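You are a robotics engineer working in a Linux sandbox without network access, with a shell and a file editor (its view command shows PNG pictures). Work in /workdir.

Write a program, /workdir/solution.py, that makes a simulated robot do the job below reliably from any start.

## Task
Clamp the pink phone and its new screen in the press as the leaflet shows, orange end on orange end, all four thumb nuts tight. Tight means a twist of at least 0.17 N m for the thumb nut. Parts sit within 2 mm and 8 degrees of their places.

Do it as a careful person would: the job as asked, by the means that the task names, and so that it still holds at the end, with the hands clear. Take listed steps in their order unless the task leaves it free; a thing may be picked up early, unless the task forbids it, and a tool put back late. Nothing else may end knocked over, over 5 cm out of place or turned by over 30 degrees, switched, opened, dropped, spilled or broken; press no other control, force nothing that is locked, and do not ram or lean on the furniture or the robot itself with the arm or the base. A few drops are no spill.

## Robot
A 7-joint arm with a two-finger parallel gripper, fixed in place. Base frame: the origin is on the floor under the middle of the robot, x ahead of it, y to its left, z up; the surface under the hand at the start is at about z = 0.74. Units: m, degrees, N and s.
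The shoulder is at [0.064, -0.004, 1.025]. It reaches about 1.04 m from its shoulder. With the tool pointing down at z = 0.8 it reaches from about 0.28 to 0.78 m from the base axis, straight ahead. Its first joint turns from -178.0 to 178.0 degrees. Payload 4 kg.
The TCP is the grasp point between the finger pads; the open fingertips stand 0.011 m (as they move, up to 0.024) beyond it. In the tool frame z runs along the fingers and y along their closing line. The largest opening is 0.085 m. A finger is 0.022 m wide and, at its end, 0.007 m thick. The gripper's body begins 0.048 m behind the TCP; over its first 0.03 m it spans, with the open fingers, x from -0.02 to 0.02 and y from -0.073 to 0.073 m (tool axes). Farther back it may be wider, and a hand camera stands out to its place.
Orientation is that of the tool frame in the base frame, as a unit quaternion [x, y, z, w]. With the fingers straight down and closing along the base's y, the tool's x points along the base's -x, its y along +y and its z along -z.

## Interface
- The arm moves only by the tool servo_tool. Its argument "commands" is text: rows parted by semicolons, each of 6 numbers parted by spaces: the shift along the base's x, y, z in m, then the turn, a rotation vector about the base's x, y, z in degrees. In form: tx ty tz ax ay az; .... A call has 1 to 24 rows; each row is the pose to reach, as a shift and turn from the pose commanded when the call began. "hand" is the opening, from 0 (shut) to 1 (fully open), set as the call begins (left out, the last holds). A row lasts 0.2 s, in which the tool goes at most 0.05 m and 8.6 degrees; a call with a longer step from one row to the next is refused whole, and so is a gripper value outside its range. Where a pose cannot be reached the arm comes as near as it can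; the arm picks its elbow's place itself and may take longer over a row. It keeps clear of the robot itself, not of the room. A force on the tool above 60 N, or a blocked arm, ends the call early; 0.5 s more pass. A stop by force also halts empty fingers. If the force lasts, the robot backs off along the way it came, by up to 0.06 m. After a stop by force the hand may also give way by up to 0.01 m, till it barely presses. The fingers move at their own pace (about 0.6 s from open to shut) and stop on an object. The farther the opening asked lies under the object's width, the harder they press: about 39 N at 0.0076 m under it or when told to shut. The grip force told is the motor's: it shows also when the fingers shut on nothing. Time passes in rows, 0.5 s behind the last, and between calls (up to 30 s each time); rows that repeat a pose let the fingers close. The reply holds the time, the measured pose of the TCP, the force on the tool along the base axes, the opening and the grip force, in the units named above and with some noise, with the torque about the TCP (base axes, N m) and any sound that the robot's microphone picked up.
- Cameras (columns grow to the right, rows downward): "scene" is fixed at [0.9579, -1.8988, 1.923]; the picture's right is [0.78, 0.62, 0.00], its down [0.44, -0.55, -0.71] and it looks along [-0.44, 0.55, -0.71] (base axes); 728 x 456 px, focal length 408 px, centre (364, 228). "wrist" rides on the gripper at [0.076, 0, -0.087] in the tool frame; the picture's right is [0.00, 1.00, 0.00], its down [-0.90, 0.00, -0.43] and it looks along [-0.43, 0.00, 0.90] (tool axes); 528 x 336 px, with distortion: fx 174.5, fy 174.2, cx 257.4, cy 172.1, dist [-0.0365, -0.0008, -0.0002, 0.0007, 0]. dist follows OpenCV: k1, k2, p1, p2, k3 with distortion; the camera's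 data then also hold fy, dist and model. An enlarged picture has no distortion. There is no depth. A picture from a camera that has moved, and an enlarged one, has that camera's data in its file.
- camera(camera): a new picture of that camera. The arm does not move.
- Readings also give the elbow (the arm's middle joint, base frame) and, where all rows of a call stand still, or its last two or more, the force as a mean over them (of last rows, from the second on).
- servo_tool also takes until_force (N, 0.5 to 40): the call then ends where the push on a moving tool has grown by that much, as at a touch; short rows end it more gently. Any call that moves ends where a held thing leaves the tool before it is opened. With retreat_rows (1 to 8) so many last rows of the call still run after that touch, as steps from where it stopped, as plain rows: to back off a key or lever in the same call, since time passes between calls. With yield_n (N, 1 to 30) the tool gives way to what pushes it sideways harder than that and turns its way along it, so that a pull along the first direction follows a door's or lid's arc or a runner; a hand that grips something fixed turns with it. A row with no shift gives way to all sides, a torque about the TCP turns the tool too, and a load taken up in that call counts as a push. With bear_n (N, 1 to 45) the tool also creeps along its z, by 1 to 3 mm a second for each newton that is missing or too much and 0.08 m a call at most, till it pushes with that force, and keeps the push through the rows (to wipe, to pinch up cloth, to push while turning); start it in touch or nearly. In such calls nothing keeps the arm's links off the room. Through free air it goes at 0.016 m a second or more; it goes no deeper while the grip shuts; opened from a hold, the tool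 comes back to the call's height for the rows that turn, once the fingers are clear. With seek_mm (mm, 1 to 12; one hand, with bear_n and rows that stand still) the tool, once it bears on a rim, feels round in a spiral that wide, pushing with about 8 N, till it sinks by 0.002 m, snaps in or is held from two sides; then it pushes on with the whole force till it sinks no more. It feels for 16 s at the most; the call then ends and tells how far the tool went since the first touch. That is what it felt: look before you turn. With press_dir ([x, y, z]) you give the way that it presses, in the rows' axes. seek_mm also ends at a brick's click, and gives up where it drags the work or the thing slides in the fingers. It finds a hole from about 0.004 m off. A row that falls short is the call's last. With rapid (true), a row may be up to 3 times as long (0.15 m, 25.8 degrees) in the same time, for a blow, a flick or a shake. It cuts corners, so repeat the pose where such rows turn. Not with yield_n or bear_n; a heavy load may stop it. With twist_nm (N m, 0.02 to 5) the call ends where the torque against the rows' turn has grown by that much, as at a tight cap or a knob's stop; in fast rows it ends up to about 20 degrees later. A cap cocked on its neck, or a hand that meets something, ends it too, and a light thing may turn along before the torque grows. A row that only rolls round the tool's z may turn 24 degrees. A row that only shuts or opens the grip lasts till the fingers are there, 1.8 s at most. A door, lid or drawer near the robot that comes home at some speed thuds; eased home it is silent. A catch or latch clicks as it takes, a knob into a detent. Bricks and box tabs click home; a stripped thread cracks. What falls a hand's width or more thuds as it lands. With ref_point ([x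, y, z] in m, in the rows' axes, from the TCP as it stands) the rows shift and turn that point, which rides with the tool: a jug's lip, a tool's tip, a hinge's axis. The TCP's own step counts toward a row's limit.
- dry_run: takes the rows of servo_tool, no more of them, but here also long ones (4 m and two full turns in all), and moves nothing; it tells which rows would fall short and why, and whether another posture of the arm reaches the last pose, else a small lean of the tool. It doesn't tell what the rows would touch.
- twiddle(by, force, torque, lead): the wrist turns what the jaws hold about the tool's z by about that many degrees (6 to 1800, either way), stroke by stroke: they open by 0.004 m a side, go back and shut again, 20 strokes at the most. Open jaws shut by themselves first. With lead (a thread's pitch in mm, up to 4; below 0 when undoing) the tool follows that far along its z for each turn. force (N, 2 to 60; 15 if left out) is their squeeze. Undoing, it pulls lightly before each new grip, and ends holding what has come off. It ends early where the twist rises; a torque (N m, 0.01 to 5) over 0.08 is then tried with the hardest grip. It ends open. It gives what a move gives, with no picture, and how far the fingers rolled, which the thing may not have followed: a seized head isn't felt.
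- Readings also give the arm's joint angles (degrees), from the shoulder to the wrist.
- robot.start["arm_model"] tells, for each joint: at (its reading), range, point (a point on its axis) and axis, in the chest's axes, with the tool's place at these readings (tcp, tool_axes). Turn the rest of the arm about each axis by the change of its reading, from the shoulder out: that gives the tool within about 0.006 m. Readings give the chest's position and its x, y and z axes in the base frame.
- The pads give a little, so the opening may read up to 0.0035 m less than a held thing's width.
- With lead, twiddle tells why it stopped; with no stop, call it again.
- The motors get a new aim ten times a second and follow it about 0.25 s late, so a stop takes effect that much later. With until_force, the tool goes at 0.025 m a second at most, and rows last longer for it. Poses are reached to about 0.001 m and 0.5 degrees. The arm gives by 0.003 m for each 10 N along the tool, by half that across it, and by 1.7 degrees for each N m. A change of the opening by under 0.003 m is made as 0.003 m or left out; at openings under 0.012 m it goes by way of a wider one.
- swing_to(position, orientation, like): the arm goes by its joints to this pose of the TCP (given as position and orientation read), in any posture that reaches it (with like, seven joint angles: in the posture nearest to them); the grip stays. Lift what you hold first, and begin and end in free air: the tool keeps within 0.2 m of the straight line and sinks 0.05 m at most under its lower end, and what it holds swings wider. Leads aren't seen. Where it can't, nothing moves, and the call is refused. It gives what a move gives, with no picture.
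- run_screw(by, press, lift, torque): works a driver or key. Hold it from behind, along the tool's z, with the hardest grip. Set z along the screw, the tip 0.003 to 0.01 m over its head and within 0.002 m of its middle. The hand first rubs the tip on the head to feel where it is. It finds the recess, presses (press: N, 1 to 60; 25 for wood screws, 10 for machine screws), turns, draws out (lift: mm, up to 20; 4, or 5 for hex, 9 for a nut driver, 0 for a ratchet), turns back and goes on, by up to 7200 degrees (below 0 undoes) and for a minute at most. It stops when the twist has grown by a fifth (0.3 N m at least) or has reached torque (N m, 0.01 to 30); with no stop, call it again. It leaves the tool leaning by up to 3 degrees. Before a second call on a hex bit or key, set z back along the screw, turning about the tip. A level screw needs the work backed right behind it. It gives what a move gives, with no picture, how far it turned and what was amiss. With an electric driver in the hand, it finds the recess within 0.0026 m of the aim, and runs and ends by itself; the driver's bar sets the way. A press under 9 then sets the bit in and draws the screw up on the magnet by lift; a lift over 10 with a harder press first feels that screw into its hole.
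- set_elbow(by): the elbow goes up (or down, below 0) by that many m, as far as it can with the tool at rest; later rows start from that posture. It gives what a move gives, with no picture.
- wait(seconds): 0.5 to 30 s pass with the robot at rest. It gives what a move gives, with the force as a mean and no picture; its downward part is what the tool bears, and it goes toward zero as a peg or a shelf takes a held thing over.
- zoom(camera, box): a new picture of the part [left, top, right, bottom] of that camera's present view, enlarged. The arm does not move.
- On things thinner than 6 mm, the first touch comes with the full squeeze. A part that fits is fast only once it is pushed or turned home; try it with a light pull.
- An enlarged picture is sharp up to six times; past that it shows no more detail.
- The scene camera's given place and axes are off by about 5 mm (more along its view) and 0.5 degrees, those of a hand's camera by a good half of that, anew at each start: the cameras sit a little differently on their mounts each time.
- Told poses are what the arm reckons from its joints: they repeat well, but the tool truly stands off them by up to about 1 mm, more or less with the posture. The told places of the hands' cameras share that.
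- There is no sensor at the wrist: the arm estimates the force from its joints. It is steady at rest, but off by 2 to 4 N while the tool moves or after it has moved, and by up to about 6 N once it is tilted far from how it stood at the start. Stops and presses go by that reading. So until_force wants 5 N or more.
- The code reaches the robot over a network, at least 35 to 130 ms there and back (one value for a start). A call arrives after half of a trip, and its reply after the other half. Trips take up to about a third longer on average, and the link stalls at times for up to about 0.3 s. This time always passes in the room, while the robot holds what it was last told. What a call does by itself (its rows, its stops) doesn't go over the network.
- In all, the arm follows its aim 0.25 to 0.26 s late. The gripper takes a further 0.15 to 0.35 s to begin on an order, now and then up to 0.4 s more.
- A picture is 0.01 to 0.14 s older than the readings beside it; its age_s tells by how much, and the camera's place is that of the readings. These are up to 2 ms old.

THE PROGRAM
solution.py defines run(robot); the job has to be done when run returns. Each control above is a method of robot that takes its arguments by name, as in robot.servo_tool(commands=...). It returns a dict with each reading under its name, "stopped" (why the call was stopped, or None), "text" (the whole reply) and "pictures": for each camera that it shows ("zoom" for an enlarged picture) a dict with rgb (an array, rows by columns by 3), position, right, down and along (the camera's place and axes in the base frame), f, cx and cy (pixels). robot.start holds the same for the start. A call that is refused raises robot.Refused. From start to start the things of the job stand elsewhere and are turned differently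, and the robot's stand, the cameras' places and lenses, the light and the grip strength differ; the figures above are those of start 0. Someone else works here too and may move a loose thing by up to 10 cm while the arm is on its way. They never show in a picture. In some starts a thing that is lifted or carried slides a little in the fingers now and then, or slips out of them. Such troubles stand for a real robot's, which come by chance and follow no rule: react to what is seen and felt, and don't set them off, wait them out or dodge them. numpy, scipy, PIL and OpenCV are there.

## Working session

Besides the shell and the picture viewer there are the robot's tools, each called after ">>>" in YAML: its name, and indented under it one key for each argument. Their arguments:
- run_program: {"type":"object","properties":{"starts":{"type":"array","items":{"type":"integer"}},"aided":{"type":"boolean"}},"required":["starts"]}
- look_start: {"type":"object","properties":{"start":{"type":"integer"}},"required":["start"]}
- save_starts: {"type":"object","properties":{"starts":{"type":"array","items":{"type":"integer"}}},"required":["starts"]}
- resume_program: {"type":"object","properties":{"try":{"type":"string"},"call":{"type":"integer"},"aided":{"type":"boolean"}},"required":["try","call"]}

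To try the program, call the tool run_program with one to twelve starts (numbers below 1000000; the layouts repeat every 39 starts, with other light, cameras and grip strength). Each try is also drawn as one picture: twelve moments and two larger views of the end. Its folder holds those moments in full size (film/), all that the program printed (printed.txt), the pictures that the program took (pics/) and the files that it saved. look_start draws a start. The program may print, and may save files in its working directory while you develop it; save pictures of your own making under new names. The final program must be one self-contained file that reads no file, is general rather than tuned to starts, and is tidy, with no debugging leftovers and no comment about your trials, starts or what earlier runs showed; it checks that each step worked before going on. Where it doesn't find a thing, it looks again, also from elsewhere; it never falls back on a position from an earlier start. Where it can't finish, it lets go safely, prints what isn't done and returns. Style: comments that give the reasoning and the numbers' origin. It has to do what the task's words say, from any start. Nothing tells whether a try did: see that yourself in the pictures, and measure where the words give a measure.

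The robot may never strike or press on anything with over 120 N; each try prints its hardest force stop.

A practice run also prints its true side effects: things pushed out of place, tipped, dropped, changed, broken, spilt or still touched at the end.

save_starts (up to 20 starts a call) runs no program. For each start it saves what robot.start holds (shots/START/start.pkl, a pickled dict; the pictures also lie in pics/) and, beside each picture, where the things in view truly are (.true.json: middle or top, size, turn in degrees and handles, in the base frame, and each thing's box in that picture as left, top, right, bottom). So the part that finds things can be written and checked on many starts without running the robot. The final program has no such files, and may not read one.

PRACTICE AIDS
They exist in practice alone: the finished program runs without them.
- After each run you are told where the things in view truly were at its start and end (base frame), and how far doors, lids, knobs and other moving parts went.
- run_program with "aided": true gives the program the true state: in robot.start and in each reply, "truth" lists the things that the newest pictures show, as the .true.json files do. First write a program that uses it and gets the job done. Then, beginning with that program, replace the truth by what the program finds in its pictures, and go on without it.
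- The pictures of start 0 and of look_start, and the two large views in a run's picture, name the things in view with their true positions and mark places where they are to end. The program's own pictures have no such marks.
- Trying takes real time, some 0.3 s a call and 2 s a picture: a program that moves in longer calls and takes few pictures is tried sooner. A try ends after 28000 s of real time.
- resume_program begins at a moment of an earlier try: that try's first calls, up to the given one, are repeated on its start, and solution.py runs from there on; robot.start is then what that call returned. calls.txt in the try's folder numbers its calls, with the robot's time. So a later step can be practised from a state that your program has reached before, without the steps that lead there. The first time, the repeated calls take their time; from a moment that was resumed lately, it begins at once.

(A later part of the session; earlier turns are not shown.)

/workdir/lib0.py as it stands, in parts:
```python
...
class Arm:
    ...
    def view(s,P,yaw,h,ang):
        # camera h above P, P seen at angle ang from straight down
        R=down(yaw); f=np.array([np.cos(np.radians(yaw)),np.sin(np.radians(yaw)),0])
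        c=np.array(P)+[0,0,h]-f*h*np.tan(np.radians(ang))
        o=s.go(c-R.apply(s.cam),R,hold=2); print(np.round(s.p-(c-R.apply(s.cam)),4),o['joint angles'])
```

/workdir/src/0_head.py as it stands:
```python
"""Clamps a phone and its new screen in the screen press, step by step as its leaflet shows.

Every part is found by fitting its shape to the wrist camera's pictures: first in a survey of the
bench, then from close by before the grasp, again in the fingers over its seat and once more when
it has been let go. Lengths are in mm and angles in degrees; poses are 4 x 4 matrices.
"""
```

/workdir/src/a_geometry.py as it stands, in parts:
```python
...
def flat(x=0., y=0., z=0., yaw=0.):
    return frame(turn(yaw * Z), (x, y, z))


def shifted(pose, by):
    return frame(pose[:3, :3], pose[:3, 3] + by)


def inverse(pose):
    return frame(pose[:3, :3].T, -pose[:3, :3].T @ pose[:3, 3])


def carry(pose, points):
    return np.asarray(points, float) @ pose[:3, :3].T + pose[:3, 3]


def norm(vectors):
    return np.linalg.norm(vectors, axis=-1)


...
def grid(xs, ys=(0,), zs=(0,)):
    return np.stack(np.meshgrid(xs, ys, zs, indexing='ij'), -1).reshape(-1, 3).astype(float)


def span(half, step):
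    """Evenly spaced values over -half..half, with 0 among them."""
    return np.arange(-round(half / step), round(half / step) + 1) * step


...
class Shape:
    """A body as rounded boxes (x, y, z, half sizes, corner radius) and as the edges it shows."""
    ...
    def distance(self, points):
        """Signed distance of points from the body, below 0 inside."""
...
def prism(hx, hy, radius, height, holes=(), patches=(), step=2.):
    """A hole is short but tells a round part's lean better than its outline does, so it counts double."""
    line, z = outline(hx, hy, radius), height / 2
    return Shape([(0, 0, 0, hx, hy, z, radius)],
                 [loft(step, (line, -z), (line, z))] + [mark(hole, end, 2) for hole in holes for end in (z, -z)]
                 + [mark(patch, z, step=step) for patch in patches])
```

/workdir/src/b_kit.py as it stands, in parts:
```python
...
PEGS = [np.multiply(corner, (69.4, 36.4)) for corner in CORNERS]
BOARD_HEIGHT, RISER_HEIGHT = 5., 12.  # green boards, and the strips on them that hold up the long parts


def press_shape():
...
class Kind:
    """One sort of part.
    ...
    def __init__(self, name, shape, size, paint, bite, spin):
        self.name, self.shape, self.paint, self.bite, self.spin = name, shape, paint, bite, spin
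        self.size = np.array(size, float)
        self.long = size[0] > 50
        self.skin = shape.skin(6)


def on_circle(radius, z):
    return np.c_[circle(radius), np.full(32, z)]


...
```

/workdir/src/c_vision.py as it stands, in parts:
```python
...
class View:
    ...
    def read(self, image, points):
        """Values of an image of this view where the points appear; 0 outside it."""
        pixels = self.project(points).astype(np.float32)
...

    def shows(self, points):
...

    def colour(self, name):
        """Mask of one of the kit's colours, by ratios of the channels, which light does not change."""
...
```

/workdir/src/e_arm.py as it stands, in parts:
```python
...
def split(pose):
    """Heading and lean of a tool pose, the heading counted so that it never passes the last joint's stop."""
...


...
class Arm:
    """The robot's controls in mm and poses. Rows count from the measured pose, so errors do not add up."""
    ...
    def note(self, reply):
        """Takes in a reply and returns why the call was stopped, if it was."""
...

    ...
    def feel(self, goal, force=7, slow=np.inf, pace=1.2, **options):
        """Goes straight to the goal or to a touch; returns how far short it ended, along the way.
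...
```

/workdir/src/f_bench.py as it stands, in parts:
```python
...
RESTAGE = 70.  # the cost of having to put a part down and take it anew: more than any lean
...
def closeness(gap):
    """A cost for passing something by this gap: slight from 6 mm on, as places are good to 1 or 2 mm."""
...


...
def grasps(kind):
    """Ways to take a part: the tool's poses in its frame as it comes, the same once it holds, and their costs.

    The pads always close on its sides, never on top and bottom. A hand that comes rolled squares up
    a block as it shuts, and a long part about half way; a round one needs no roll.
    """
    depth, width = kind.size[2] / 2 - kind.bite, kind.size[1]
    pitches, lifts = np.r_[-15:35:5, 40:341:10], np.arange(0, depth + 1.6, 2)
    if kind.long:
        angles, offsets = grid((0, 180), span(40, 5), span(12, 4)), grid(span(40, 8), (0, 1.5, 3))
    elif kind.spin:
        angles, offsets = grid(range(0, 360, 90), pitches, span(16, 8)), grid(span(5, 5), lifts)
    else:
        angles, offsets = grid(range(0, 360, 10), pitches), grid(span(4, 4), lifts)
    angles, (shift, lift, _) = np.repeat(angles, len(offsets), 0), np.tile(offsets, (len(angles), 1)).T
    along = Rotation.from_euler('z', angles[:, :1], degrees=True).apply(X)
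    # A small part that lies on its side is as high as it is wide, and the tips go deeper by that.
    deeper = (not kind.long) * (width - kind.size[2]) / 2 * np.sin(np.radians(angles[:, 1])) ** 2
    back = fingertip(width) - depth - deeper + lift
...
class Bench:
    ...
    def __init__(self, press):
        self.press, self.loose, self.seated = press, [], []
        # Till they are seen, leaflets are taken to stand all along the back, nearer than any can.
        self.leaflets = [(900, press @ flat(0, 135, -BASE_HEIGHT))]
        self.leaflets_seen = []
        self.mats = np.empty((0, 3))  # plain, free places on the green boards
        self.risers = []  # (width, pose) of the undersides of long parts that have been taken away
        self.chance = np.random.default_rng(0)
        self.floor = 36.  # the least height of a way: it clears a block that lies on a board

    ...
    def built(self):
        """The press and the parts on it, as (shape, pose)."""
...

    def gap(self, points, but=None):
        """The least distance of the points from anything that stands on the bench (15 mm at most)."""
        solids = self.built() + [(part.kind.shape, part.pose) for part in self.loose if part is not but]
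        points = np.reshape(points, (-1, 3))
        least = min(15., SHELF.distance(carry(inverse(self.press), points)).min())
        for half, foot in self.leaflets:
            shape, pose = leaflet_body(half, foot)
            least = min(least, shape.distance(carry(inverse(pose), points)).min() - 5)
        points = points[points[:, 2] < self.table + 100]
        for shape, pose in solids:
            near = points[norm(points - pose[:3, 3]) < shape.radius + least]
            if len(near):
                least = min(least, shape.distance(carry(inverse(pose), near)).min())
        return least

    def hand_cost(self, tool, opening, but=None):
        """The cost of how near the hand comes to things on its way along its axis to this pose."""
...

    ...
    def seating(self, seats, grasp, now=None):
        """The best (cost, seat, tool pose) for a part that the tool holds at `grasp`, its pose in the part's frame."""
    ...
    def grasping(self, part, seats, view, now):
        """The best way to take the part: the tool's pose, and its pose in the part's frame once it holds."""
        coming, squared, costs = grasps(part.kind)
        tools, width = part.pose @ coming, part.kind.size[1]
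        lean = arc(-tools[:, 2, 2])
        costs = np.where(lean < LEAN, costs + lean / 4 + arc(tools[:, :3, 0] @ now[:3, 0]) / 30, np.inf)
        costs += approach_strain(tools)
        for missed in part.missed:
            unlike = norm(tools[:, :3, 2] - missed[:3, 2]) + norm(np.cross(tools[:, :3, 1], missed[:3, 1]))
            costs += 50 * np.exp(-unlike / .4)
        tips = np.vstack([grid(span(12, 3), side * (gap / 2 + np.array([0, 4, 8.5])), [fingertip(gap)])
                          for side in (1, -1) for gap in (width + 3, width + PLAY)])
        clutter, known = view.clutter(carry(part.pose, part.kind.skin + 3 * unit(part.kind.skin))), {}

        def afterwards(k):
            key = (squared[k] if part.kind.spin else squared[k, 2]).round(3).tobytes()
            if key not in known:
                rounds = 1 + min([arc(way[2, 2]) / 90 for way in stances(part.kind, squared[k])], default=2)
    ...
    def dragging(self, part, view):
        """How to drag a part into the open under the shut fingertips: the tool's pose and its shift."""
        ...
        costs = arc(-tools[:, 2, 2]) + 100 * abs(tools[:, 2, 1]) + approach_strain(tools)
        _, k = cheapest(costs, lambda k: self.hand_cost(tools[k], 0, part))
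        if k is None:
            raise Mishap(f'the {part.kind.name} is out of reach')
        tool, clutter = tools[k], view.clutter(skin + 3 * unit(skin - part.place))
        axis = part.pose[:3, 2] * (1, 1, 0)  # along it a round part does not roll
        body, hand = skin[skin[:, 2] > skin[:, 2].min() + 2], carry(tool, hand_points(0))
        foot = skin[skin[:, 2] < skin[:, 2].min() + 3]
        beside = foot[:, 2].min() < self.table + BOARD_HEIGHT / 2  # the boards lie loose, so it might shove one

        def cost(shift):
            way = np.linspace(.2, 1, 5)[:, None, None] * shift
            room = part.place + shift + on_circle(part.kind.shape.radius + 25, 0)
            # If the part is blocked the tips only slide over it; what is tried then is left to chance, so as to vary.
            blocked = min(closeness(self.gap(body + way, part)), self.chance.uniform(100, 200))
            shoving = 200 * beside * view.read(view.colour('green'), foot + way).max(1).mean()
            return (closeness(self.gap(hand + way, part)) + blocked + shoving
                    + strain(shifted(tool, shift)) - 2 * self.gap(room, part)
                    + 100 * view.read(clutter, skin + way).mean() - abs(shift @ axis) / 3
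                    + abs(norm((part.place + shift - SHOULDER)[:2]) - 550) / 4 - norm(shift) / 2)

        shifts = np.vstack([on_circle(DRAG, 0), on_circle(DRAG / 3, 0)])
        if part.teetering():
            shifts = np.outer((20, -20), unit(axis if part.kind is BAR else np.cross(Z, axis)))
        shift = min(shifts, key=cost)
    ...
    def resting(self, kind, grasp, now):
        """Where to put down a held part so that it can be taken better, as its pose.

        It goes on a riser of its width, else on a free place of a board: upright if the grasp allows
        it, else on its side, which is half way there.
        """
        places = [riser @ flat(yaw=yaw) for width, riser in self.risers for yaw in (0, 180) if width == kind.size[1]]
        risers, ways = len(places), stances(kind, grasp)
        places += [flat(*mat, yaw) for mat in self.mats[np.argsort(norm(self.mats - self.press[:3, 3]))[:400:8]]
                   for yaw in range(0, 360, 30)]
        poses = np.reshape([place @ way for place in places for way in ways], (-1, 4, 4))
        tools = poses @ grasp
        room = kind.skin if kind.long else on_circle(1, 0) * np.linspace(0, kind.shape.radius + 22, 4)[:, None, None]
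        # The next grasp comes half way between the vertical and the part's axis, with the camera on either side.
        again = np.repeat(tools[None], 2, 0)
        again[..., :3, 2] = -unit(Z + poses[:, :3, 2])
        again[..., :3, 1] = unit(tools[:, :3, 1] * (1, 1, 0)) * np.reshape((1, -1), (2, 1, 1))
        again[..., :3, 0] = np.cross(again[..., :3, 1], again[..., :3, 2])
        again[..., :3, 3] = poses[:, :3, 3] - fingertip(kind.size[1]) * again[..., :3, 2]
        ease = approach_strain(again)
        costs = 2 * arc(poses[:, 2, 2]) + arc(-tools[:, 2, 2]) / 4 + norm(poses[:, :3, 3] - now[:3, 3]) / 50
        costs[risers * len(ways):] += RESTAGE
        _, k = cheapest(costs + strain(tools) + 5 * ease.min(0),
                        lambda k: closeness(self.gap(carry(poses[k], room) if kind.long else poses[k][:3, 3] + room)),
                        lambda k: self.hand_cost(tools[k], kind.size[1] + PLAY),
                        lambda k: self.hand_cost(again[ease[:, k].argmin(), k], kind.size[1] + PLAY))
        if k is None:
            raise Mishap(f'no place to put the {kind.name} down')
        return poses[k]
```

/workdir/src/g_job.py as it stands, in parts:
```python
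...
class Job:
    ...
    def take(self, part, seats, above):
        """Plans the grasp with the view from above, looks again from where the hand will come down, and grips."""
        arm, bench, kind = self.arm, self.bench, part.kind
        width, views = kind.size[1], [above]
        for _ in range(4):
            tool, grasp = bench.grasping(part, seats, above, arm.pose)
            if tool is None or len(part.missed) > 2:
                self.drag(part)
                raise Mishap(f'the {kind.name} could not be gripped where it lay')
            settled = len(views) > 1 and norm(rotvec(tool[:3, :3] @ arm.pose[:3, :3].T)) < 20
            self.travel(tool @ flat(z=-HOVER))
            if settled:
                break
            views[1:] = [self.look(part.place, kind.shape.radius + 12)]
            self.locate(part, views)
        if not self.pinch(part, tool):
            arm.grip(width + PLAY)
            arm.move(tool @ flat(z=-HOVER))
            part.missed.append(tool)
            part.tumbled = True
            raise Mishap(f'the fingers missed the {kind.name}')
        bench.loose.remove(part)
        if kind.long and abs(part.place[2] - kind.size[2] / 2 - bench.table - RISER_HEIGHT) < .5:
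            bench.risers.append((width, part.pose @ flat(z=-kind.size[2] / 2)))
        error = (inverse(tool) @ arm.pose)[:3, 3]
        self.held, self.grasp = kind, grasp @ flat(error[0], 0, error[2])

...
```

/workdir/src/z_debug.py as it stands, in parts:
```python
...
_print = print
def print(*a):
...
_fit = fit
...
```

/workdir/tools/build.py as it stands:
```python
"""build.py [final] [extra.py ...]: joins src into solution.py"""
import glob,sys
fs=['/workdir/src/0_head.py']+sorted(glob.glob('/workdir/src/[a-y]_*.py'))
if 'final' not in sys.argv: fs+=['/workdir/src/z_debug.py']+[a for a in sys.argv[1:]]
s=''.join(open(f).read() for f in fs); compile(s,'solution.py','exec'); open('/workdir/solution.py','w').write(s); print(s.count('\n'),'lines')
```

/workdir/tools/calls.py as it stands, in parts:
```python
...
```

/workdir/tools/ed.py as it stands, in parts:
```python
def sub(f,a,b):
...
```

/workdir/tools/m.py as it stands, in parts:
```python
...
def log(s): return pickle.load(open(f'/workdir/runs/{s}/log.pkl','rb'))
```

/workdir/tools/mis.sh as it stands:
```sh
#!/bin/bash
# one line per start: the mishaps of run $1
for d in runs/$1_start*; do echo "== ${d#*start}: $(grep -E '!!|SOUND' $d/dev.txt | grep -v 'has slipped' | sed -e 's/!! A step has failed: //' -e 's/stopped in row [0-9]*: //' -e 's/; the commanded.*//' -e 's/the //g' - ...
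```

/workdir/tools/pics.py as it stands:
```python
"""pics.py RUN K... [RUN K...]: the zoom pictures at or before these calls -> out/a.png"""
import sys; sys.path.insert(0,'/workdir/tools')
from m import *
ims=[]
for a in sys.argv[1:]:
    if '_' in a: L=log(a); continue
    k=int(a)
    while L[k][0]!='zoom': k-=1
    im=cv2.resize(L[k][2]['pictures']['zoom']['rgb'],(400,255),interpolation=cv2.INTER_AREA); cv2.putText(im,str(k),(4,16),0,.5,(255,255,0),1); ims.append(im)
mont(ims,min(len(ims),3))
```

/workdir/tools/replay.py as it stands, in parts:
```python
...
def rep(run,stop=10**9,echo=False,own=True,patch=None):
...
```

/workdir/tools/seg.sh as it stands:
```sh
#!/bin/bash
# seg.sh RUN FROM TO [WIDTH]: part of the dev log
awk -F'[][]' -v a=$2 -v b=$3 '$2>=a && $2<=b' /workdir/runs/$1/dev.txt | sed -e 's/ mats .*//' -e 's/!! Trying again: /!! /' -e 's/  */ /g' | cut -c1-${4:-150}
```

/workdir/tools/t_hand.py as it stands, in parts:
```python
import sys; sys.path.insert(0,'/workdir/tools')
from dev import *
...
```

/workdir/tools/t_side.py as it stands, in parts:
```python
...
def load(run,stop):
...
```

```bash
cd /workdir; tools/mis.sh 034 50; tools/seg.sh 034_start95 160 225 170
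```

```text
== 104: [306] nut restaged [338] nut restaged 
== 80: 
== 81: 
== 82: [288] nut restaged 
== 85: [85] missed block [88] block gone 
== 86: [104] block dragged [138] block restaged [263] missed buffer [391] missed nut 
== 87: [312] nut restaged 
== 90: [84] missed block [87] block gone 
== 91: [121] held thing left tool 
== 92: 
== 93: [274] nut has not come tight [277] nut gone [283] nut gone [298] nut restaged [312] nut restaged [384] nut restaged 
== 95: [81] block gone [191] held thing left tool [205] missed bar [215] missed bar [225] missed bar [235]   SOUND heard: thud, thud, thud [236] bar dragged [249] missed bar [259] missed bar [269] missed bar [280] bar dragged [293] missed bar [303] missed bar [312] missed bar [312] !! Not done, as a step has failed 12 times:  
[160] hand kept [0.25 0.17 0.27] [-0.2 0. 0.1] 0.92 155 | slid [0.2 0.14 0.45] [-0.4 -0.1 0.1] 0.93 159 err [ 0.4 0.2 -0.2] tilt 0/0
[161] press [-0.13 0.12 -0.3 ] 0.01 0.76
[163] set_in True [-0.03 0.82 -0.17] [0.17 0.25 0.1 ] F [-0.6, 0.6, 2.9]
[166] SITS pressure plate True 0.96 [-0.06 0.62 -0.58] err [-0.4 -0.2 -0.2] tilt 0/0
[169] locate clamp bar 1 0.97 raw z 0.44 tilt 1.95 err [-0.4 0.2 0.2] tilt 0/0
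[171] locate clamp bar 2 0.92 raw z -0.04 tilt 0.10 err [-0.4 0.3 0.2] tilt 0/0
[174] took clamp bar lean 0 pitch 0 [ 0.1 0. 21.64] 18.20 17.00 [ 20 66 -20 47 20 69 99]
[176] hand kept [ 0.34 0.07 -0.03] [ 0. -0.6 0.2] 0.88 134 | slid [0.34 0.05 0. ] [ 0.3 -0.7 0.2] 0.88 134 err [ 0.2 -0.8 0.1] tilt 0/0
[177] press [-0.06 -0.07 -0.05] -0.08 0.75
[179] set_in True [0.79 0.6 0.39] [0.01 0.02 0.22] F [-1.2, 0.4, 1.6]
[182] SITS clamp bar True 0.95 [-0.21 -0.28 0.22] err [-0.9 0.4 -0.1] tilt 0/0
[185] locate clamp bar 1 0.97 raw z 0.36 tilt 1.30 err [-0.3 0.2 0.2] tilt 0/0
[187] locate clamp bar 2 0.92 raw z 0.63 tilt 0.04 err [-0.5 0.3 0.2] tilt 0/0
[190] took clamp bar lean 5 pitch 5 [ 0.28 0. 22.14] 18.20 19.30 [ 33 75 15 25 -10 80 -72]
[191] stopped servo_tool stopped in row 5: the held thing left the tool; the commanded pose is now the measured one
[191] !! A step has failed: stopped in row 5: the held thing left the tool; the commanded pose is now the measured one.
[191] !! The clamp bar has slipped out.
[195] stock [(pbar,97,216,77)]
[198] locate clamp bar 1 0.97 raw z 0.58 tilt 3.51 err [-0.6 1. 0.2] tilt 0/0
[200] locate clamp bar 2 0.92 raw z 0.43 tilt 3.03 err [-0.8 1. 0.2] tilt 0/0
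[205] !! A step has failed: the fingers missed the clamp bar.
[208] locate clamp bar 1 0.97 raw z 0.48 tilt 1.60 err [-1. 1.1 0.2] tilt 0/0
[210] locate clamp bar 2 0.95 raw z 0.36 tilt 2.05 err [-1.1 1.1 0.2] tilt 0/0
[215] !! A step has failed: the fingers missed the clamp bar.
[218] locate clamp bar 1 0.96 raw z 0.60 tilt 2.10 err [-0.7 1. 0.2] tilt 0/0
[220] locate clamp bar 2 0.94 raw z 0.66 tilt 1.90 err [-0.9 1. 0.2] tilt 0/0
[225] !! A step has failed: the fingers missed the clamp bar.
```

```bash
cd /workdir && python3 tools/calls.py 034_start95 199-206;  python3 tools/calls.py 034_start95 211-215; python3 tools/calls.py 034_start95 230-237; python3 tools/pics.py 034_start95 198 200 210 230 240 245
```

```text
199 servo 13 [67, 36, -37, 0, 0, -74] -> [678, 332, 826] j [31, 69, 14, 29, -13, 83, -70] F [0, -1, 0] w27.7 
201 servo 4 [0, -1, 0, 0, -1, 0] -> [678, 331, 826] j [31, 68, 14, 31, -13, 82, -70] F [0, 0, -2] w27.7 
202 servo 10 [0, 0, -55, 0, 0, 0] -> [680, 332, 776] j [32, 70, 13, 35, -13, 75, -69] F [-1, -1, 6] w27.7 
203 servo 1 [0, 0, 0, 0, 0, 0] -> [680, 331, 776] j [32, 70, 13, 35, -13, 75, -69] F [-1, -1, 6] w27.7 
204 servo 3 [-1, 0, 50, 0, 0, 0] -> [678, 330, 822] j [31, 68, 14, 30, -12, 82, -70] F [0, 0, 0] w27.7 
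205 servo 2 [1, 1, 4, 1, 0, 0] -> [678, 331, 825] j [31, 68, 13, 30, -13, 82, -70] F [-1, 1, 1] w27.7 
206 servo 2 [0, 0, 0, 0, 0, 0] -> [678, 331, 825] j [31, 68, 13, 30, -13, 82, -70] F [-1, 1, 1] w27.7 
211 servo 4 [0, 0, 0, 0, 0, 0] -> [678, 331, 826] j [31, 68, 13, 31, -12, 82, -70] F [0, -1, 0] w27.7 
212 servo 10 [0, 0, -55, 0, 0, 0] -> [679, 332, 776] j [31, 70, 13, 35, -13, 75, -69] F [0, 0, 7] w27.7 
213 servo 1 [0, 0, 0, 0, 0, 0] -> [679, 332, 776] j [31, 70, 13, 35, -13, 75, -69] F [-1, 0, 7] w27.7 
214 servo 3 [-1, -1, 50, 0, 0, 0] -> [677, 330, 822] j [31, 68, 13, 31, -12, 82, -70] F [-1, 0, 0] w27.7 
215 servo 2 [0, 1, 4, 0, 0, 0] -> [678, 332, 826] j [31, 69, 13, 29, -12, 83, -70] F [0, 2, 0] w27.7 
231 servo 2 [0, 0, 0, 0, 0, 0] -> [618, 298, 986] j [28, 44, 0, 52, 0, 79, 1] F [0, 0, 1] w27.7 
232 servo 6 [60, 33, -154, -2, 4, 2] -> [678, 331, 832] j [28, 68, 1, 29, 0, 83, 2] F [-2, 1, 0] w0.0 
233 servo 24 [0, 0, -65, 0, 0, 0] -> [678, 331, 777] j [28, 71, 1, 33, 0, 76, 2] F [0, 1, 2] w0.0 
234 servo 21 [-31, -74, 0, 0, 0, 0] -> [648, 259, 777] j [24, 60, 0, 59, 0, 61, 6] F [0, 4, 5] w0.0 
235 servo 2 [0, 0, 30, 0, 0, 0] -> [648, 257, 804] j [23, 58, 0, 58, 0, 64, 6] F [0, 1, 1] w0.0 
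236 servo 2 [0, 2, 3, 0, 0, 0] -> [648, 258, 806] j [24, 58, 0, 57, 0, 65, 6] F [0, 1, 1] w0.0 
237 servo 2 [0, 0, 0, 0, 0, 0] -> [648, 258, 806] j [24, 58, 0, 57, 0, 65, 6] F [-1, 1, 1] w0.0 
```

View /workdir/out/a.png

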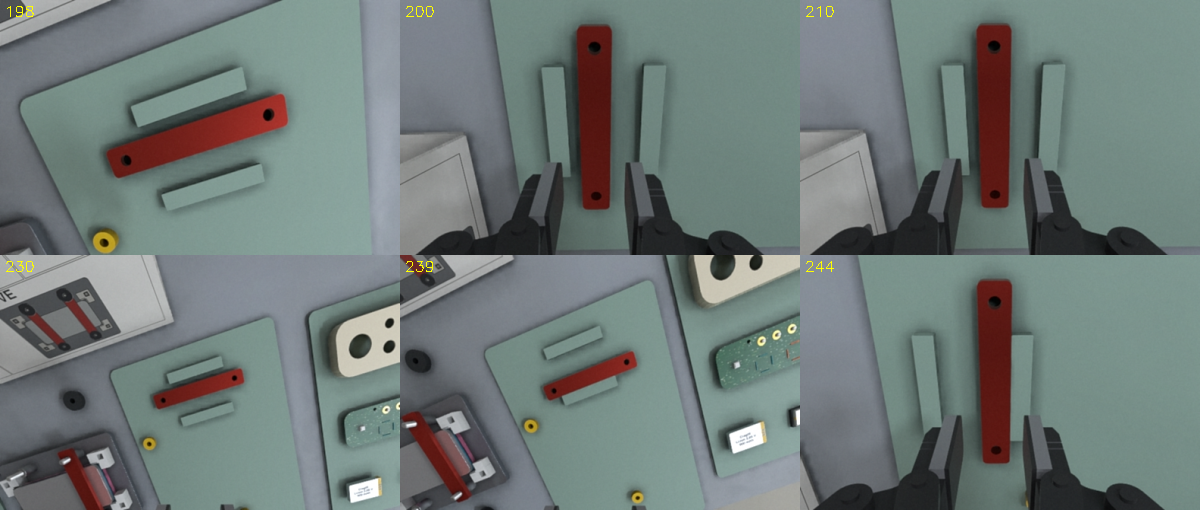

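```bash
cd /workdir
grep -hE "(phone|screen|plate|bar) is not where" runs/0[23]*/dev.txt | wc -l
cat > /tmp/a.py <<'E'
import sys; sys.path.insert(0,'/workdir/tools')
from replay import rep
from m import mont
import numpy as np, cv2
np.set_printoptions(precision=1,suppress=True)
V=[]
def patch(g):
    A=g['Arm']; f=A.look
    def h(a,*x): v=f(a,*x); V.append((g['SPY'].n,v)); return v
    A.look=h
g=rep('034_start95',211,patch=patch); globals().update({k:v for k,v in g.items() if k not in ('print','V','D')}); b=g['JOB'].bench
for w,p in b.risers:
    vs=[v for n,v in V if n>(190 if w==18 else 160) and v.shows(carry(p,grid((-30,30),(-5,5)))).all()]
    out=[]
    for hx in np.arange(26,52,1.):
        for hy in np.arange(3,22,1.):
            s=prism(hx,hy,0,7); f=_fit(vs[:4],s,p@flat(z=-3.5),(2,2,.3,.1,.1,1),(1.5,1,.7)) if vs else None
            if f: out.append((f.support,hx,hy,(inverse(p)@f.pose)[:3,3]))
    out.sort(key=lambda x:-x[0]); print(w,len(vs),[(round(float(o[0]),2),float(o[1]),float(o[2]),o[3]) for o in out[:2]])
E
timeout 550 python3 /tmp/a.py
```

```text
3
58.0 0 []
58.0 0 []
58.0 0 []
18.0 3 [(0.68, 35.0, 6.0, array([-0.17,  0.  , -3.62])), (0.66, 35.0, 8.0, array([-0.08, -1.72, -3.67]))]
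18.0 3 [(0.8, 35.0, 6.0, array([-0.06, -0.28, -3.72])), (0.75, 34.0, 6.0, array([ 0.95, -0.28, -3.72]))]
```

```bash
cd /workdir && grep -E "(phone|screen|plate|bar) is not where" runs/0[23]*/dev.txt | cut -c1-110; sed -i "s/rep('034_start95',211/rep('034_start95',190/; s/vs=\[v for n,v in V if n>(190 if w==18 else 160) and/vs=[v for n,v in V if w==58 and n>T0[len(SEEN)] and/; s/^for w,p in b.risers:/T0=[g['SPY'].n]*9; SEEN=[]; T0=[int(l.split(']')[0][1:]) for l in g['LINES'] if 'took' in l and 'block' not in l]\nfor w,p in b.risers[:3]:/; s/np.arange(26,52,1.)/np.arange(26,52,2.)/; s/    out.sort/    SEEN.append(1); out.sort/" /tmp/a.py; timeout 550 python3 /tmp/a.py
```

```text
runs/021_start11/dev.txt:[311] !! Trying again: the clamp bar is not where it was.
runs/021_start11/dev.txt:[361] !! Trying again: the clamp bar is not where it was.
runs/021_start17/dev.txt:[184] !! Trying again: the pressure plate is not where it was.
58.0 2 [(0.73, 46.0, 18.0, array([-0.77,  0.25, -3.71])), (0.7, 44.0, 18.0, array([ 0.8 ,  0.32, -3.59]))]
58.0 2 [(0.72, 46.0, 18.0, array([-0.99, -0.15, -3.71])), (0.68, 44.0, 18.0, array([ 0.7 , -0.07, -3.57]))]
58.0 0 []
```

```bash
cd /workdir && python3 - <<'E'
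exec(open('tools/ed.py').read())
b,c,d,e,f,g=('src/'+n for n in ('b_kit.py','c_vision.py','d_finding.py','e_arm.py','f_bench.py','g_job.py'))
sub(b,'''BOARD_HEIGHT, RISER_HEIGHT = 5., 12.  # green boards, and the strips on them that hold up the long parts
''','''BOARD_HEIGHT, RISER_HEIGHT = 5., 12.  # green boards, and the strips on them that hold up the long parts
NARROW_RISER, WIDE_RISER = (Shape([(0, 0, -3.5, *half, 3.5, 0)]) for half in ((35, 6), (45, 18)))  # from their tops
''')
sub(b,'''        self.long = size[0] > 50
''','''        self.long = size[0] > 50
        self.riser = (WIDE_RISER if size[1] > 50 else NARROW_RISER) if self.long else None
''')
sub(f,'''        self.risers = []  # (width, pose) of the undersides of long parts that have been taken away
''','''        self.risers = []  # (shape, pose) of those whose parts have been taken away
''')
sub(f,'''        solids = self.built() + [(part.kind.shape, part.pose) for part in self.loose if part is not but]
''','''        solids = self.built() + self.risers + [(part.kind.shape, part.pose) for part in self.loose if part is not but]
''')
sub(f,'''        angles, offsets = grid((0, 180), span(40, 5), span(12, 4)), grid(span(40, 8), (0, 1.5, 3))
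''','''        angles, offsets = grid((0, 180), span(40, 5), span(12, 4)), grid(np.r_[span(40, 8), -52, 52], (0, 1.5, 3))
''')
sub(f,'''            unlike = norm(tools[:, :3, 2] - missed[:3, 2]) + norm(np.cross(tools[:, :3, 1], missed[:3, 1]))
''','''            unlike = (norm(tools[:, :3, 2] - missed[:3, 2]) + norm(np.cross(tools[:, :3, 1], missed[:3, 1]))
                      + norm(tools[:, :3, 3] - missed[:3, 3]) / 60)
''')
sub(f,'''        beside = foot[:, 2].min() < self.table + BOARD_HEIGHT / 2  # the boards lie loose, so it might shove one
''','''        beside = foot[:, 2].min() < self.table + BOARD_HEIGHT / 2

        def shoving(way):
            """The share of the way over which the part would push a loose board, by its edge or by a riser."""
            caught = beside * view.read(view.colour('green'), foot + way).any(1)
            for shape, pose in self.risers:
                caught |= shape.distance(carry(inverse(pose), body + way)).min(1) < -1.5
            return np.maximum.accumulate(caught).mean()
''')
sub(f,'''            shoving = 200 * beside * view.read(view.colour('green'), foot + way).max(1).mean()
            return (closeness(self.gap(hand + way, part)) + blocked + shoving
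''','''            return (closeness(self.gap(hand + way, part)) + blocked + 5 * shoving(way) * norm(shift)
''')
sub(f,'''        places = [riser @ flat(yaw=yaw) for width, riser in self.risers for yaw in (0, 180) if width == kind.size[1]]
''','''        places = [pose @ flat(yaw=yaw) for shape, pose in self.risers for yaw in (0, 180) if shape is kind.riser]
''')
sub(f,'''        room = kind.skin if kind.long else on_circle(1, 0) * np.linspace(0, kind.shape.radius + 22, 4)[:, None, None]
''','''        room = on_circle(1, 0) * np.linspace(0, kind.shape.radius + 22, 4)[:, None, None]  # for the fingers too
''')
sub(f,'''                        lambda k: closeness(self.gap(carry(poses[k], room) if kind.long else poses[k][:3, 3] + room)),
''','''                        lambda k: closeness(self.gap(taken(poses[k]))),
''')
sub(f,'''        costs[risers * len(ways):] += RESTAGE
''','''        costs[risers * len(ways):] += RESTAGE

        def taken(pose):
            return carry(pose, kind.skin) + 5 * Z if kind.long else pose[:3, 3] + room

''')
sub(g,'''            bench.risers.append((width, part.pose @ flat(z=-kind.size[2] / 2)))
''','''            bench.risers.append((kind.riser, part.pose @ flat(z=-kind.size[2] / 2)))
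''')
E
python3 tools/build.py; cat > /tmp/a.py <<'E'
import sys; sys.path.insert(0,'/workdir/tools')
from replay import rep
import numpy as np
np.set_printoptions(precision=1,suppress=True)
V=[]
def patch(g):
    B=g['Bench']; f=B.grasping
    def h(b,p,s,v,now):
        t,gr=f(b,p,s,v,now)
        if g['SPY'].n>195:
            print(g['SPY'].n,None if t is None else (gr[:3,3],g['arc'](-t[2,2]),b.hand_cost(t,27,p),b.seating(s,gr)[0])); V.append((b,p,v))
        return t,gr
    B.grasping=h
g=rep('034_start95',201,own=False,patch=patch)
b,p,v=V[0]; t,s=b.dragging(p,v); print(s@p.pose[:3,:3])
gr=g['flat'](z=22)@g['frame'](g['DOWN']); r=b.resting(g['BAR'],gr,t); print([(g['inverse'](q)@r)[:3,3] for _,q in b.risers[3:]])
E
python3 /tmp/a.py; cat tools/resume.py | head -30
```

```text
1885 lines
198 (array([52.  ,  0.  , 21.89]), np.float64(3.818191820832846e-06), np.float64(1.224519688156731), np.float64(0.2472656651141405))
DIVERGED at 200 zoom servo_tool
[-24.72  10.    -0.  ]
[array([0., 0., 4.]), array([-0.  , 55.12,  4.  ])]
"""resume.py RUN:CALL ... [extra..]: builds solution.py that goes on from the state the Job of RUN had after CALL (pick a call that ends a mount attempt)"""
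import sys,pickle,base64,os,subprocess
exec(open('/workdir/tools/replay.py').read())
def state(run,call):
    f=f'/workdir/out/r_{run}_{call}.pkl'
    if not os.path.exists(f):
        snap={}
        def patch(g):
            m=g['Job'].mount
            def m2(j,seats):
                if g['SPY'].n<=call:
                    b=j.bench; snap.update(n=g['SPY'].n,lens=(j.arm.lens.error,j.arm.lens.white),b={k:getattr(b,k) for k in('press','leaflets','leaflets_seen','mats')},risers=list(b.risers),
                      loose=[(p.kind.name,p.pose,p.likeness,p.tumbled) for p in b.loose],seated=[g['SEATS'].index(s) for s in b.seated],held=j.held and j.held.name,grasp=j.grasp,strays=list(j.strays))
                return m(j,seats)
            g['Job'].mount=m2
        rep(run,call+1,patch=patch); pickle.dump(snap,open(f,'wb'))
    S=pickle.load(open(f,'rb')); S['b']['mats']=S['b']['mats'].round(); print(run,'state of call',S['n']); S['pos']=pickle.load(open(f'/workdir/runs/{run}/log.pkl','rb'))[call][2]['position']; return S
S=[state(a.split(':')[0],int(a.split(':')[1])) for a in sys.argv[1:] if ':' in a]
import zlib
open('/workdir/out/_resume.py','w').write('''
import base64,zlib
_SS=pickle.loads(zlib.decompress(base64.b64decode(%r)))
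def _run(robot):
    _S=min(_SS,key=lambda s:norm(np.subtract(s['pos'],robot.start['position'])))
    K={k.name:k for k in NAMES.values()}; j=Job(robot); j.arm.lens.error,j.arm.lens.white=_S['lens']; b=j.bench=Bench(_S['b']['press']); b.__dict__.update(_S['b']); b.risers=_S['risers']
    b.loose=[Part(K[n],*r) for n,*r in _S['loose']]; b.seated=[SEATS[i] for i in _S['seated']]; j.held=K.get(_S['held']); j.grasp=_S['grasp']; j.strays=_S['strays']
    try:
        for _ in range(%d):
            step=next(s for s in STEPS if j.missing()[0] in s)
            j.persist(j.mount,[s for s in step if s in j.missing()],tries=12)
```

```bash
cd /workdir && tools/seg.sh 034_start93 255 290 230; python3 tools/calls.py 034_start93 262-274
```

```text
[255] SITS buffer True 0.98 [-0.03 -0.13 1.3 ] err [ 1.9 -0.5 0.6] tilt 0/0
[258] locate thumb nut 1 0.93 raw z 1.09 tilt 4.38 err [ 1.6 -2. 0.9] tilt 0/0
[260] locate thumb nut 2 0.79 raw z -0.06 tilt 0.22 err [ 1.6 -1.8 0.9] tilt 0/0
[263] took thumb nut lean 0 pitch 0 [-0. -0. 19.72] 24.00 17.40 [36 60 2 58 -2 61 -1]
[265] hand kept [ 0.23 -0.1 -0.31] [-0. -0. 0.] 0.87 43 | slid [ 0.44 -0.1 -0.58] [-0.1 0.3 0.1] 0.88 45 err [ 0.4 2.4 -1.2] tilt 0/0
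[266] press [ 0.26 -0.19 -0.08] -0.20 0.84
[268] set_in True [0.44 0.42 6.08] [-0.2 0.22 -0.08] F [-0.5, -0.8, 0.5]
[269] stopped twiddle the grip shut on nothing
[269] twiddle 170.00 2 [495.66 399.11 827.6 ] [1.3, -1.1, 0.9]
[270] stopped twiddle the jaws are shut, and hold nothing
[270] twiddle 0.00 0 [495.66 399.31 827.6 ] [1.4, -1.1, 0.4]
[271] stopped twiddle the jaws are shut, and hold nothing
[271] twiddle 0.00 0 [495.76 399.31 827.6 ] [1.4, -1.1, 0.4]
[272] stopped twiddle the jaws are shut, and hold nothing
[272] twiddle 0.00 0 [495.76 399.31 827.6 ] [1.4, -1.0, 0.4]
[273] stopped twiddle the jaws are shut, and hold nothing
[273] twiddle 0.00 0 [495.76 399.31 827.6 ] [1.3, -1.0, 0.4]
[274] stopped twiddle the jaws are shut, and hold nothing
[274] twiddle 0.00 0 [495.76 399.31 827.6 ] [1.3, -1.0, 0.4]
[274] !! A step has failed: the thumb nut has not come tight.
[277] !! A step has failed: the thumb nut is not where it was.
[280] stock [(bnut,92,37,-101),(bnut,90,145,-122),(bnut,86,135,-183),(bnut,72,-81,-3)]
[283] !! A step has failed: the thumb nut is not where it was.
[286] stock [(bnut,92,37,-101),(bnut,90,145,-122),(bnut,86,135,-183),(bnut,65,38,78)]
[289] locate thumb nut 1 0.73 raw z 0.00 tilt 91.63 err [ 1.1 -2.1 2.4] tilt 92/90
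262 servo 12 [0, 0, -55, 0, 0, 0] -> [585, 367, 772] j [36, 60, 2, 58, -2, 61, -1] F [1, 0, 1] w33.6 
263 servo 1 [0, 0, 0, 0, 0, 0] -> [586, 367, 773] j [36, 60, 2, 58, -2, 61, -1] F [1, 0, 1] w24.0 
264 servo 10 [-91, 34, 70, 0, 0, -3] -> [494, 400, 844] j [44, 48, 4, 70, -3, 62, -11] F [0, -1, 0] w24.0 
267 servo 2 [1, -1, -5, 0, 0, 0] -> [495, 399, 838] j [44, 48, 4, 71, -3, 60, -10] F [0, -1, 1] w24.0 
268 servo 14 [0, 0, -16, 0, 0, 0] -> [495, 400, 830] j [44, 50, 4, 71, -3, 60, -10] F [0, -1, 0] w23.6 
269 twidd 1 {'by': 900, 'lead': 1, 'torque': 0.34} -> [495, 400, 828] j [42, 50, -2, 70, 1, 60, -4] F [1, -1, 1] w0.0 
270 twidd 1 {'by': 900, 'lead': 1, 'torque': 0.34} -> [495, 400, 828] j [42, 50, -2, 70, 1, 60, -4] F [1, -1, 0] w0.0 
271 twidd 1 {'by': 900, 'lead': 1, 'torque': 0.34} -> [495, 400, 828] j [42, 50, -2, 70, 1, 60, -4] F [1, -1, 0] w0.0 
272 twidd 1 {'by': 900, 'lead': 1, 'torque': 0.34} -> [495, 400, 828] j [42, 50, -2, 70, 1, 60, -4] F [1, -1, 0] w0.0 
273 twidd 1 {'by': 900, 'lead': 1, 'torque': 0.238} -> [495, 400, 828] j [42, 50, -2, 70, 1, 60, -4] F [1, -1, 0] w0.0 
274 twidd 1 {'by': 900, 'lead': 1, 'torque': 0.238} -> [495, 400, 828] j [42, 50, -2, 70, 1, 60, -4] F [1, -1, 0] w0.0 
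```

```bash
cd /workdir
cat > /tmp/a.py <<'E'
import re,glob,numpy as np
np.set_printoptions(precision=2,suppress=True,linewidth=160)
R=[]
for f in glob.glob('/workdir/runs/03[1-4]_start*/dev.txt')+glob.glob('/workdir/runs/02[013]_start*/dev.txt'):
    L=open(f).read().split('\n')
    for i,l in enumerate(L):
        m=re.match(r'\[(\d+)\]  set_in (\w+) \[(.*?)\] \[(.*?)\] F (.*)',l)
        if m and any('twiddle' in x for x in L[i+1:i+3]):
            tw=[]
            for x in L[i+1:i+14]:
                mm=re.match(r'\[\d+\]   twiddle (\S+) (\d+) \[(.*?)\]',x)
                if mm: tw.append(float(mm[1]))
                elif 'twiddle' not in x: break
            R.append((np.array(m[3].split(),float),f[14:-8],m[1],tw))
A=np.array([r[0] for r in R]); print(len(A),np.percentile(A,[0,2,10,50,90,98,100],axis=0).T, np.percentile(np.hypot(A[:,0],A[:,1]),[50,90,100]))
for r in sorted(R,key=lambda r:-r[0][2])[:7]: print(r)
T=np.array([sum(r[3]) for r in R]); print(np.sort(T)[:8],np.percentile(T,[10,50,90,100]))
E
python3 /tmp/a.py; python3 - <<'E'
import pickle
L=pickle.load(open('/workdir/runs/034_start93/log.pkl','rb'))
print([t for t in L[265][2]['truth'] if t['name'] in('thumb nut','screen press base','spring buffer') and t['centre'][2]>.77])
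print(L[268][2]['text'][:420])
E
python3 tools/pics.py 034_start93 265 266 277
```

```text
169 [[-0.64 -0.38 -0.28 -0.01  0.32  0.61  0.91]
 [-0.57 -0.51 -0.31  0.05  0.41  0.57  1.23]
 [-0.68  5.4   5.57  5.79  6.09  6.36  7.7 ]] [0.29 0.56 1.44]
(array([0.02, 0.39, 7.7 ]), '020_start5', '349', [900.0, 800.0, 321.0])
(array([ 0.13, -0.51,  6.88]), '020_start6', '345', [840.0, 900.0, 296.0])
(array([-0.64,  0.76,  6.56]), '034_start93', '325', [900.0, 790.0, 321.0])
(array([ 0.02, -0.34,  6.37]), '033_start58', '407', [900.0, 790.0, 321.0])
(array([0.04, 0.22, 6.34]), '032_start38', '291', [900.0, 790.0, 322.0])
(array([ 0.37, -0.49,  6.34]), '023_start24', '485', [900.0, 840.0, 296.0])
(array([0.36, 0.43, 6.29]), '020_start1', '385', [900.0, 800.0, 322.0])
[ 170. 2001. 2002. 2002. 2009. 2010. 2010. 2010.] [2015.6 2035.  2063.8 4550. ]
[{'name': 'spring buffer', 'centre': [0.377, 0.385, 0.792], 'size': [0.016, 0.016, 0.01], 'yaw': 144.0, 'tilt': 0, 'foot_top_z': [0.787, 0.797]}, {'name': 'spring buffer', 'centre': [0.494, 0.401, 0.792], 'size': [0.016, 0.016, 0.01], 'yaw': -4.0, 'tilt': 0, 'foot_top_z': [0.787, 0.797]}, {'name': 'spring buffer', 'centre': [0.427, 0.333, 0.792], 'size': [0.016, 0.016, 0.01], 'yaw': -64.0, 'tilt': 0, 'foot_top_z': [0.787, 0.797]}, {'name': 'spring buffer', 'centre': [0.443, 0.451, 0.792], 'size': [0.016, 0.016, 0.01], 'yaw': -141.0, 'tilt': 0, 'foot_top_z': [0.787, 0.797]}, {'name': 'thumb nut', 'centre': [0.493, 0.401, 0.823], 'size': [0.024, 0.024, 0.014], 'yaw': -95.0, 'tilt': 0, 'foot_top_z': [0.816, 0.83]}]
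time_s: 426.9
position: [0.4951, 0.3998, 0.8303]
orientation: [0.966, 0.258, -0.002, 0.001]
contact_force: [-0.5, -0.8, 0.5]
ft_torque: [-0.02, -0.05, 0.13]
grip_width: 0.0236
gripper_force: 18.5
joint angles: [44.2, 49.5, 3.5, 70.7, -3.0, 60.1, -10.5]
elbow: [0.293, 0.219, 1.298]
joints allow a turn about the tool's z of: [190.0, -220.0]
chest position: [0.0001, 0.0001, 1.0248]
chest axes: [[1.0, 0.0, 0.0], [0.0, 1.
```

View /workdir/out/a.png

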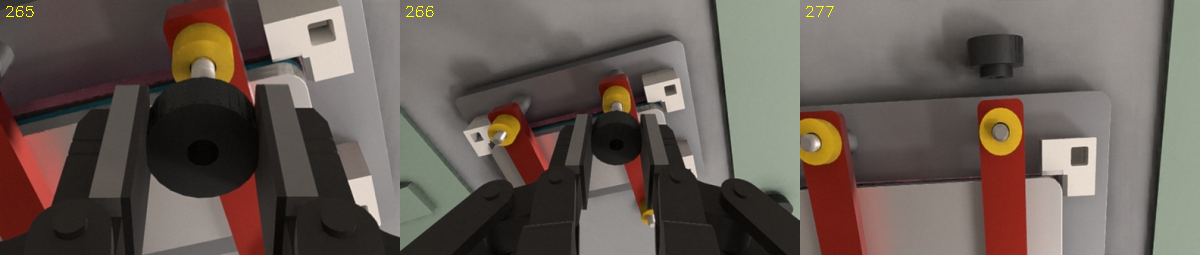

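```bash
cd /workdir && cat > out/_pull.py <<'E'
def _run(robot):
    arm = Arm(robot); z = arm.pose[:3, 3].copy()
    s = arm.feel(shifted(arm.pose, 8 * Z), force=7, pace=.6)
    _print('pull short', s, arm.reply['contact_force'], arm.reply['stopped'], arm.opening)
    if s > 2:
        _print(arm.note(robot.twiddle(by=400, lead=1, torque=.34)), arm.reply['fingers rolled'], arm.pose[:3, 3] - z)
E
python3 tools/build.py out/_pull.py; grep -A1 "set_in" runs/034_start80/dev.txt | grep -B1 twiddle | grep set_in | cut -c1-60
```

```text
1891 lines
[272]  set_in True [-0.2   0.22  5.63] [-0.09 -0.    0.12] F
[292]  set_in True [ 0.43 -0.09  5.71] [ 0.14 -0.04 -0.24] F
[312]  set_in True [-0.26  0.04  5.89] [-0.06 -0.22 -0.09] F
[332]  set_in True [-0.26 -0.11  5.77] [ 0.09  0.23 -0.08] F
```

>>> resume_program:
  try: "034_start93"
  call: 268
  aided: true

```text
start 93: the program ran to its end; ended at 430 s after 1 calls; force stops 0; side effects: sp nut2 is still touched; picture: runs/035_start93/film.png
truly, at the start (base frame, m): corner block middle [0.587, 0.2, 0.754], turned 18.0 degrees; corner block middle [0.449, 0.101, 0.749], turned 44.0 degrees; corner block middle [0.523, 0.026, 0.749], turned -47.0 degrees; corner block middle [0.51, 0.096, 0.754], turned 83.0 degrees; open pink phone middle [0.202, 0.45, 0.755], turned -39.0 degrees; new glass screen middle [0.261, 0.524, 0.753], turned -39.0 degrees; pressure plate middle [0.321, 0.599, 0.757], turned -39.0 degrees; clamp bar middle [0.621, 0.27, 0.756], turned -45.0 degrees; clamp bar middle [0.66, 0.309, 0.756], turned -45.0 degrees; spring buffer middle [0.517, 0.464, 0.745], turned 141.0 degrees; spring buffer middle [0.297, 0.277, 0.745], turned -45.0 degrees; spring buffer middle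 [0.513, 0.275, 0.75], turned -144.0 degrees; thumb nut middle [0.39, 0.294, 0.747], turned -144.0 degrees; thumb nut middle [0.452, 0.205, 0.752], turned 62.0 degrees; thumb nut middle [0.584, 0.368, 0.752], turned -91.0 degrees; thumb nut middle [0.4, 0.17, 0.747], turned -130.0 degrees
truly, at the end (base frame, m): corner block middle [0.412, 0.461, 0.764], turned 45.0 degrees; corner block middle [0.503, 0.369, 0.764], turned -45.0 degrees; corner block middle [0.458, 0.324, 0.764], turned -134.0 degrees; open pink phone middle [0.435, 0.393, 0.762], turned -45.0 degrees; new glass screen middle [0.434, 0.393, 0.767], turned -45.0 degrees; pressure plate middle [0.435, 0.393, 0.774], turned -45.0 degrees; clamp bar middle [0.461, 0.367, 0.783], turned 45.0 degrees; clamp bar middle [0.41, 0.418, 0.783], turned 45.0 degrees; spring buffer middle [0.494, 0.401, 0.792], turned -4.0 degrees; spring buffer middle [0.427, 0.333, 0.792], turned -64.0 degrees; spring buffer middle [0.443, 0.451, 0.792], turned -141.0 degrees; thumb nut middle [0.452, 0.205, 0.752], turned 62.0 degrees; thumb nut middle [0.491, 0.398, 0.818], turned -111.0 degrees; screen press base middle [0.435, 0.393, 0.772], turned -45.0 degrees; press leaflet middle [0.579, 0.6, 0.873], turned -45.0 degrees; clamp parts board middle [0.575, 0.224, 0.746], turned -45.0 degrees
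pull short 0.8000000000000682 [0.3, -0.8, 0.1] None 23.599999999999998
cpu 0 mishaps 0 []
```

```bash
cd /workdir && ls && wc -l src/*.py && cat out/_pull.py && cat tools/build.py
```

```text
collect.py
lib0.py
lib1.py
out
pics
runs
shots
solution.py
src
start0
tools
    6 src/0_head.py
  171 src/a_geometry.py
  113 src/b_kit.py
  266 src/c_vision.py
  245 src/d_finding.py
  183 src/e_arm.py
  338 src/f_bench.py
  475 src/g_job.py
   88 src/z_debug.py
 1885 total
def _run(robot):
    arm = Arm(robot); z = arm.pose[:3, 3].copy()
    s = arm.feel(shifted(arm.pose, 8 * Z), force=7, pace=.6)
    _print('pull short', s, arm.reply['contact_force'], arm.reply['stopped'], arm.opening)
    if s > 2:
        _print(arm.note(robot.twiddle(by=400, lead=1, torque=.34)), arm.reply['fingers rolled'], arm.pose[:3, 3] - z)
"""build.py [final] [extra.py ...]: joins src into solution.py"""
import glob,sys
fs=['/workdir/src/0_head.py']+sorted(glob.glob('/workdir/src/[a-y]_*.py'))
if 'final' not in sys.argv: fs+=['/workdir/src/z_debug.py']+[a for a in sys.argv[1:]]
s=''.join(open(f).read() for f in fs); compile(s,'solution.py','exec'); open('/workdir/solution.py','w').write(s); print(s.count('\n'),'lines')
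```

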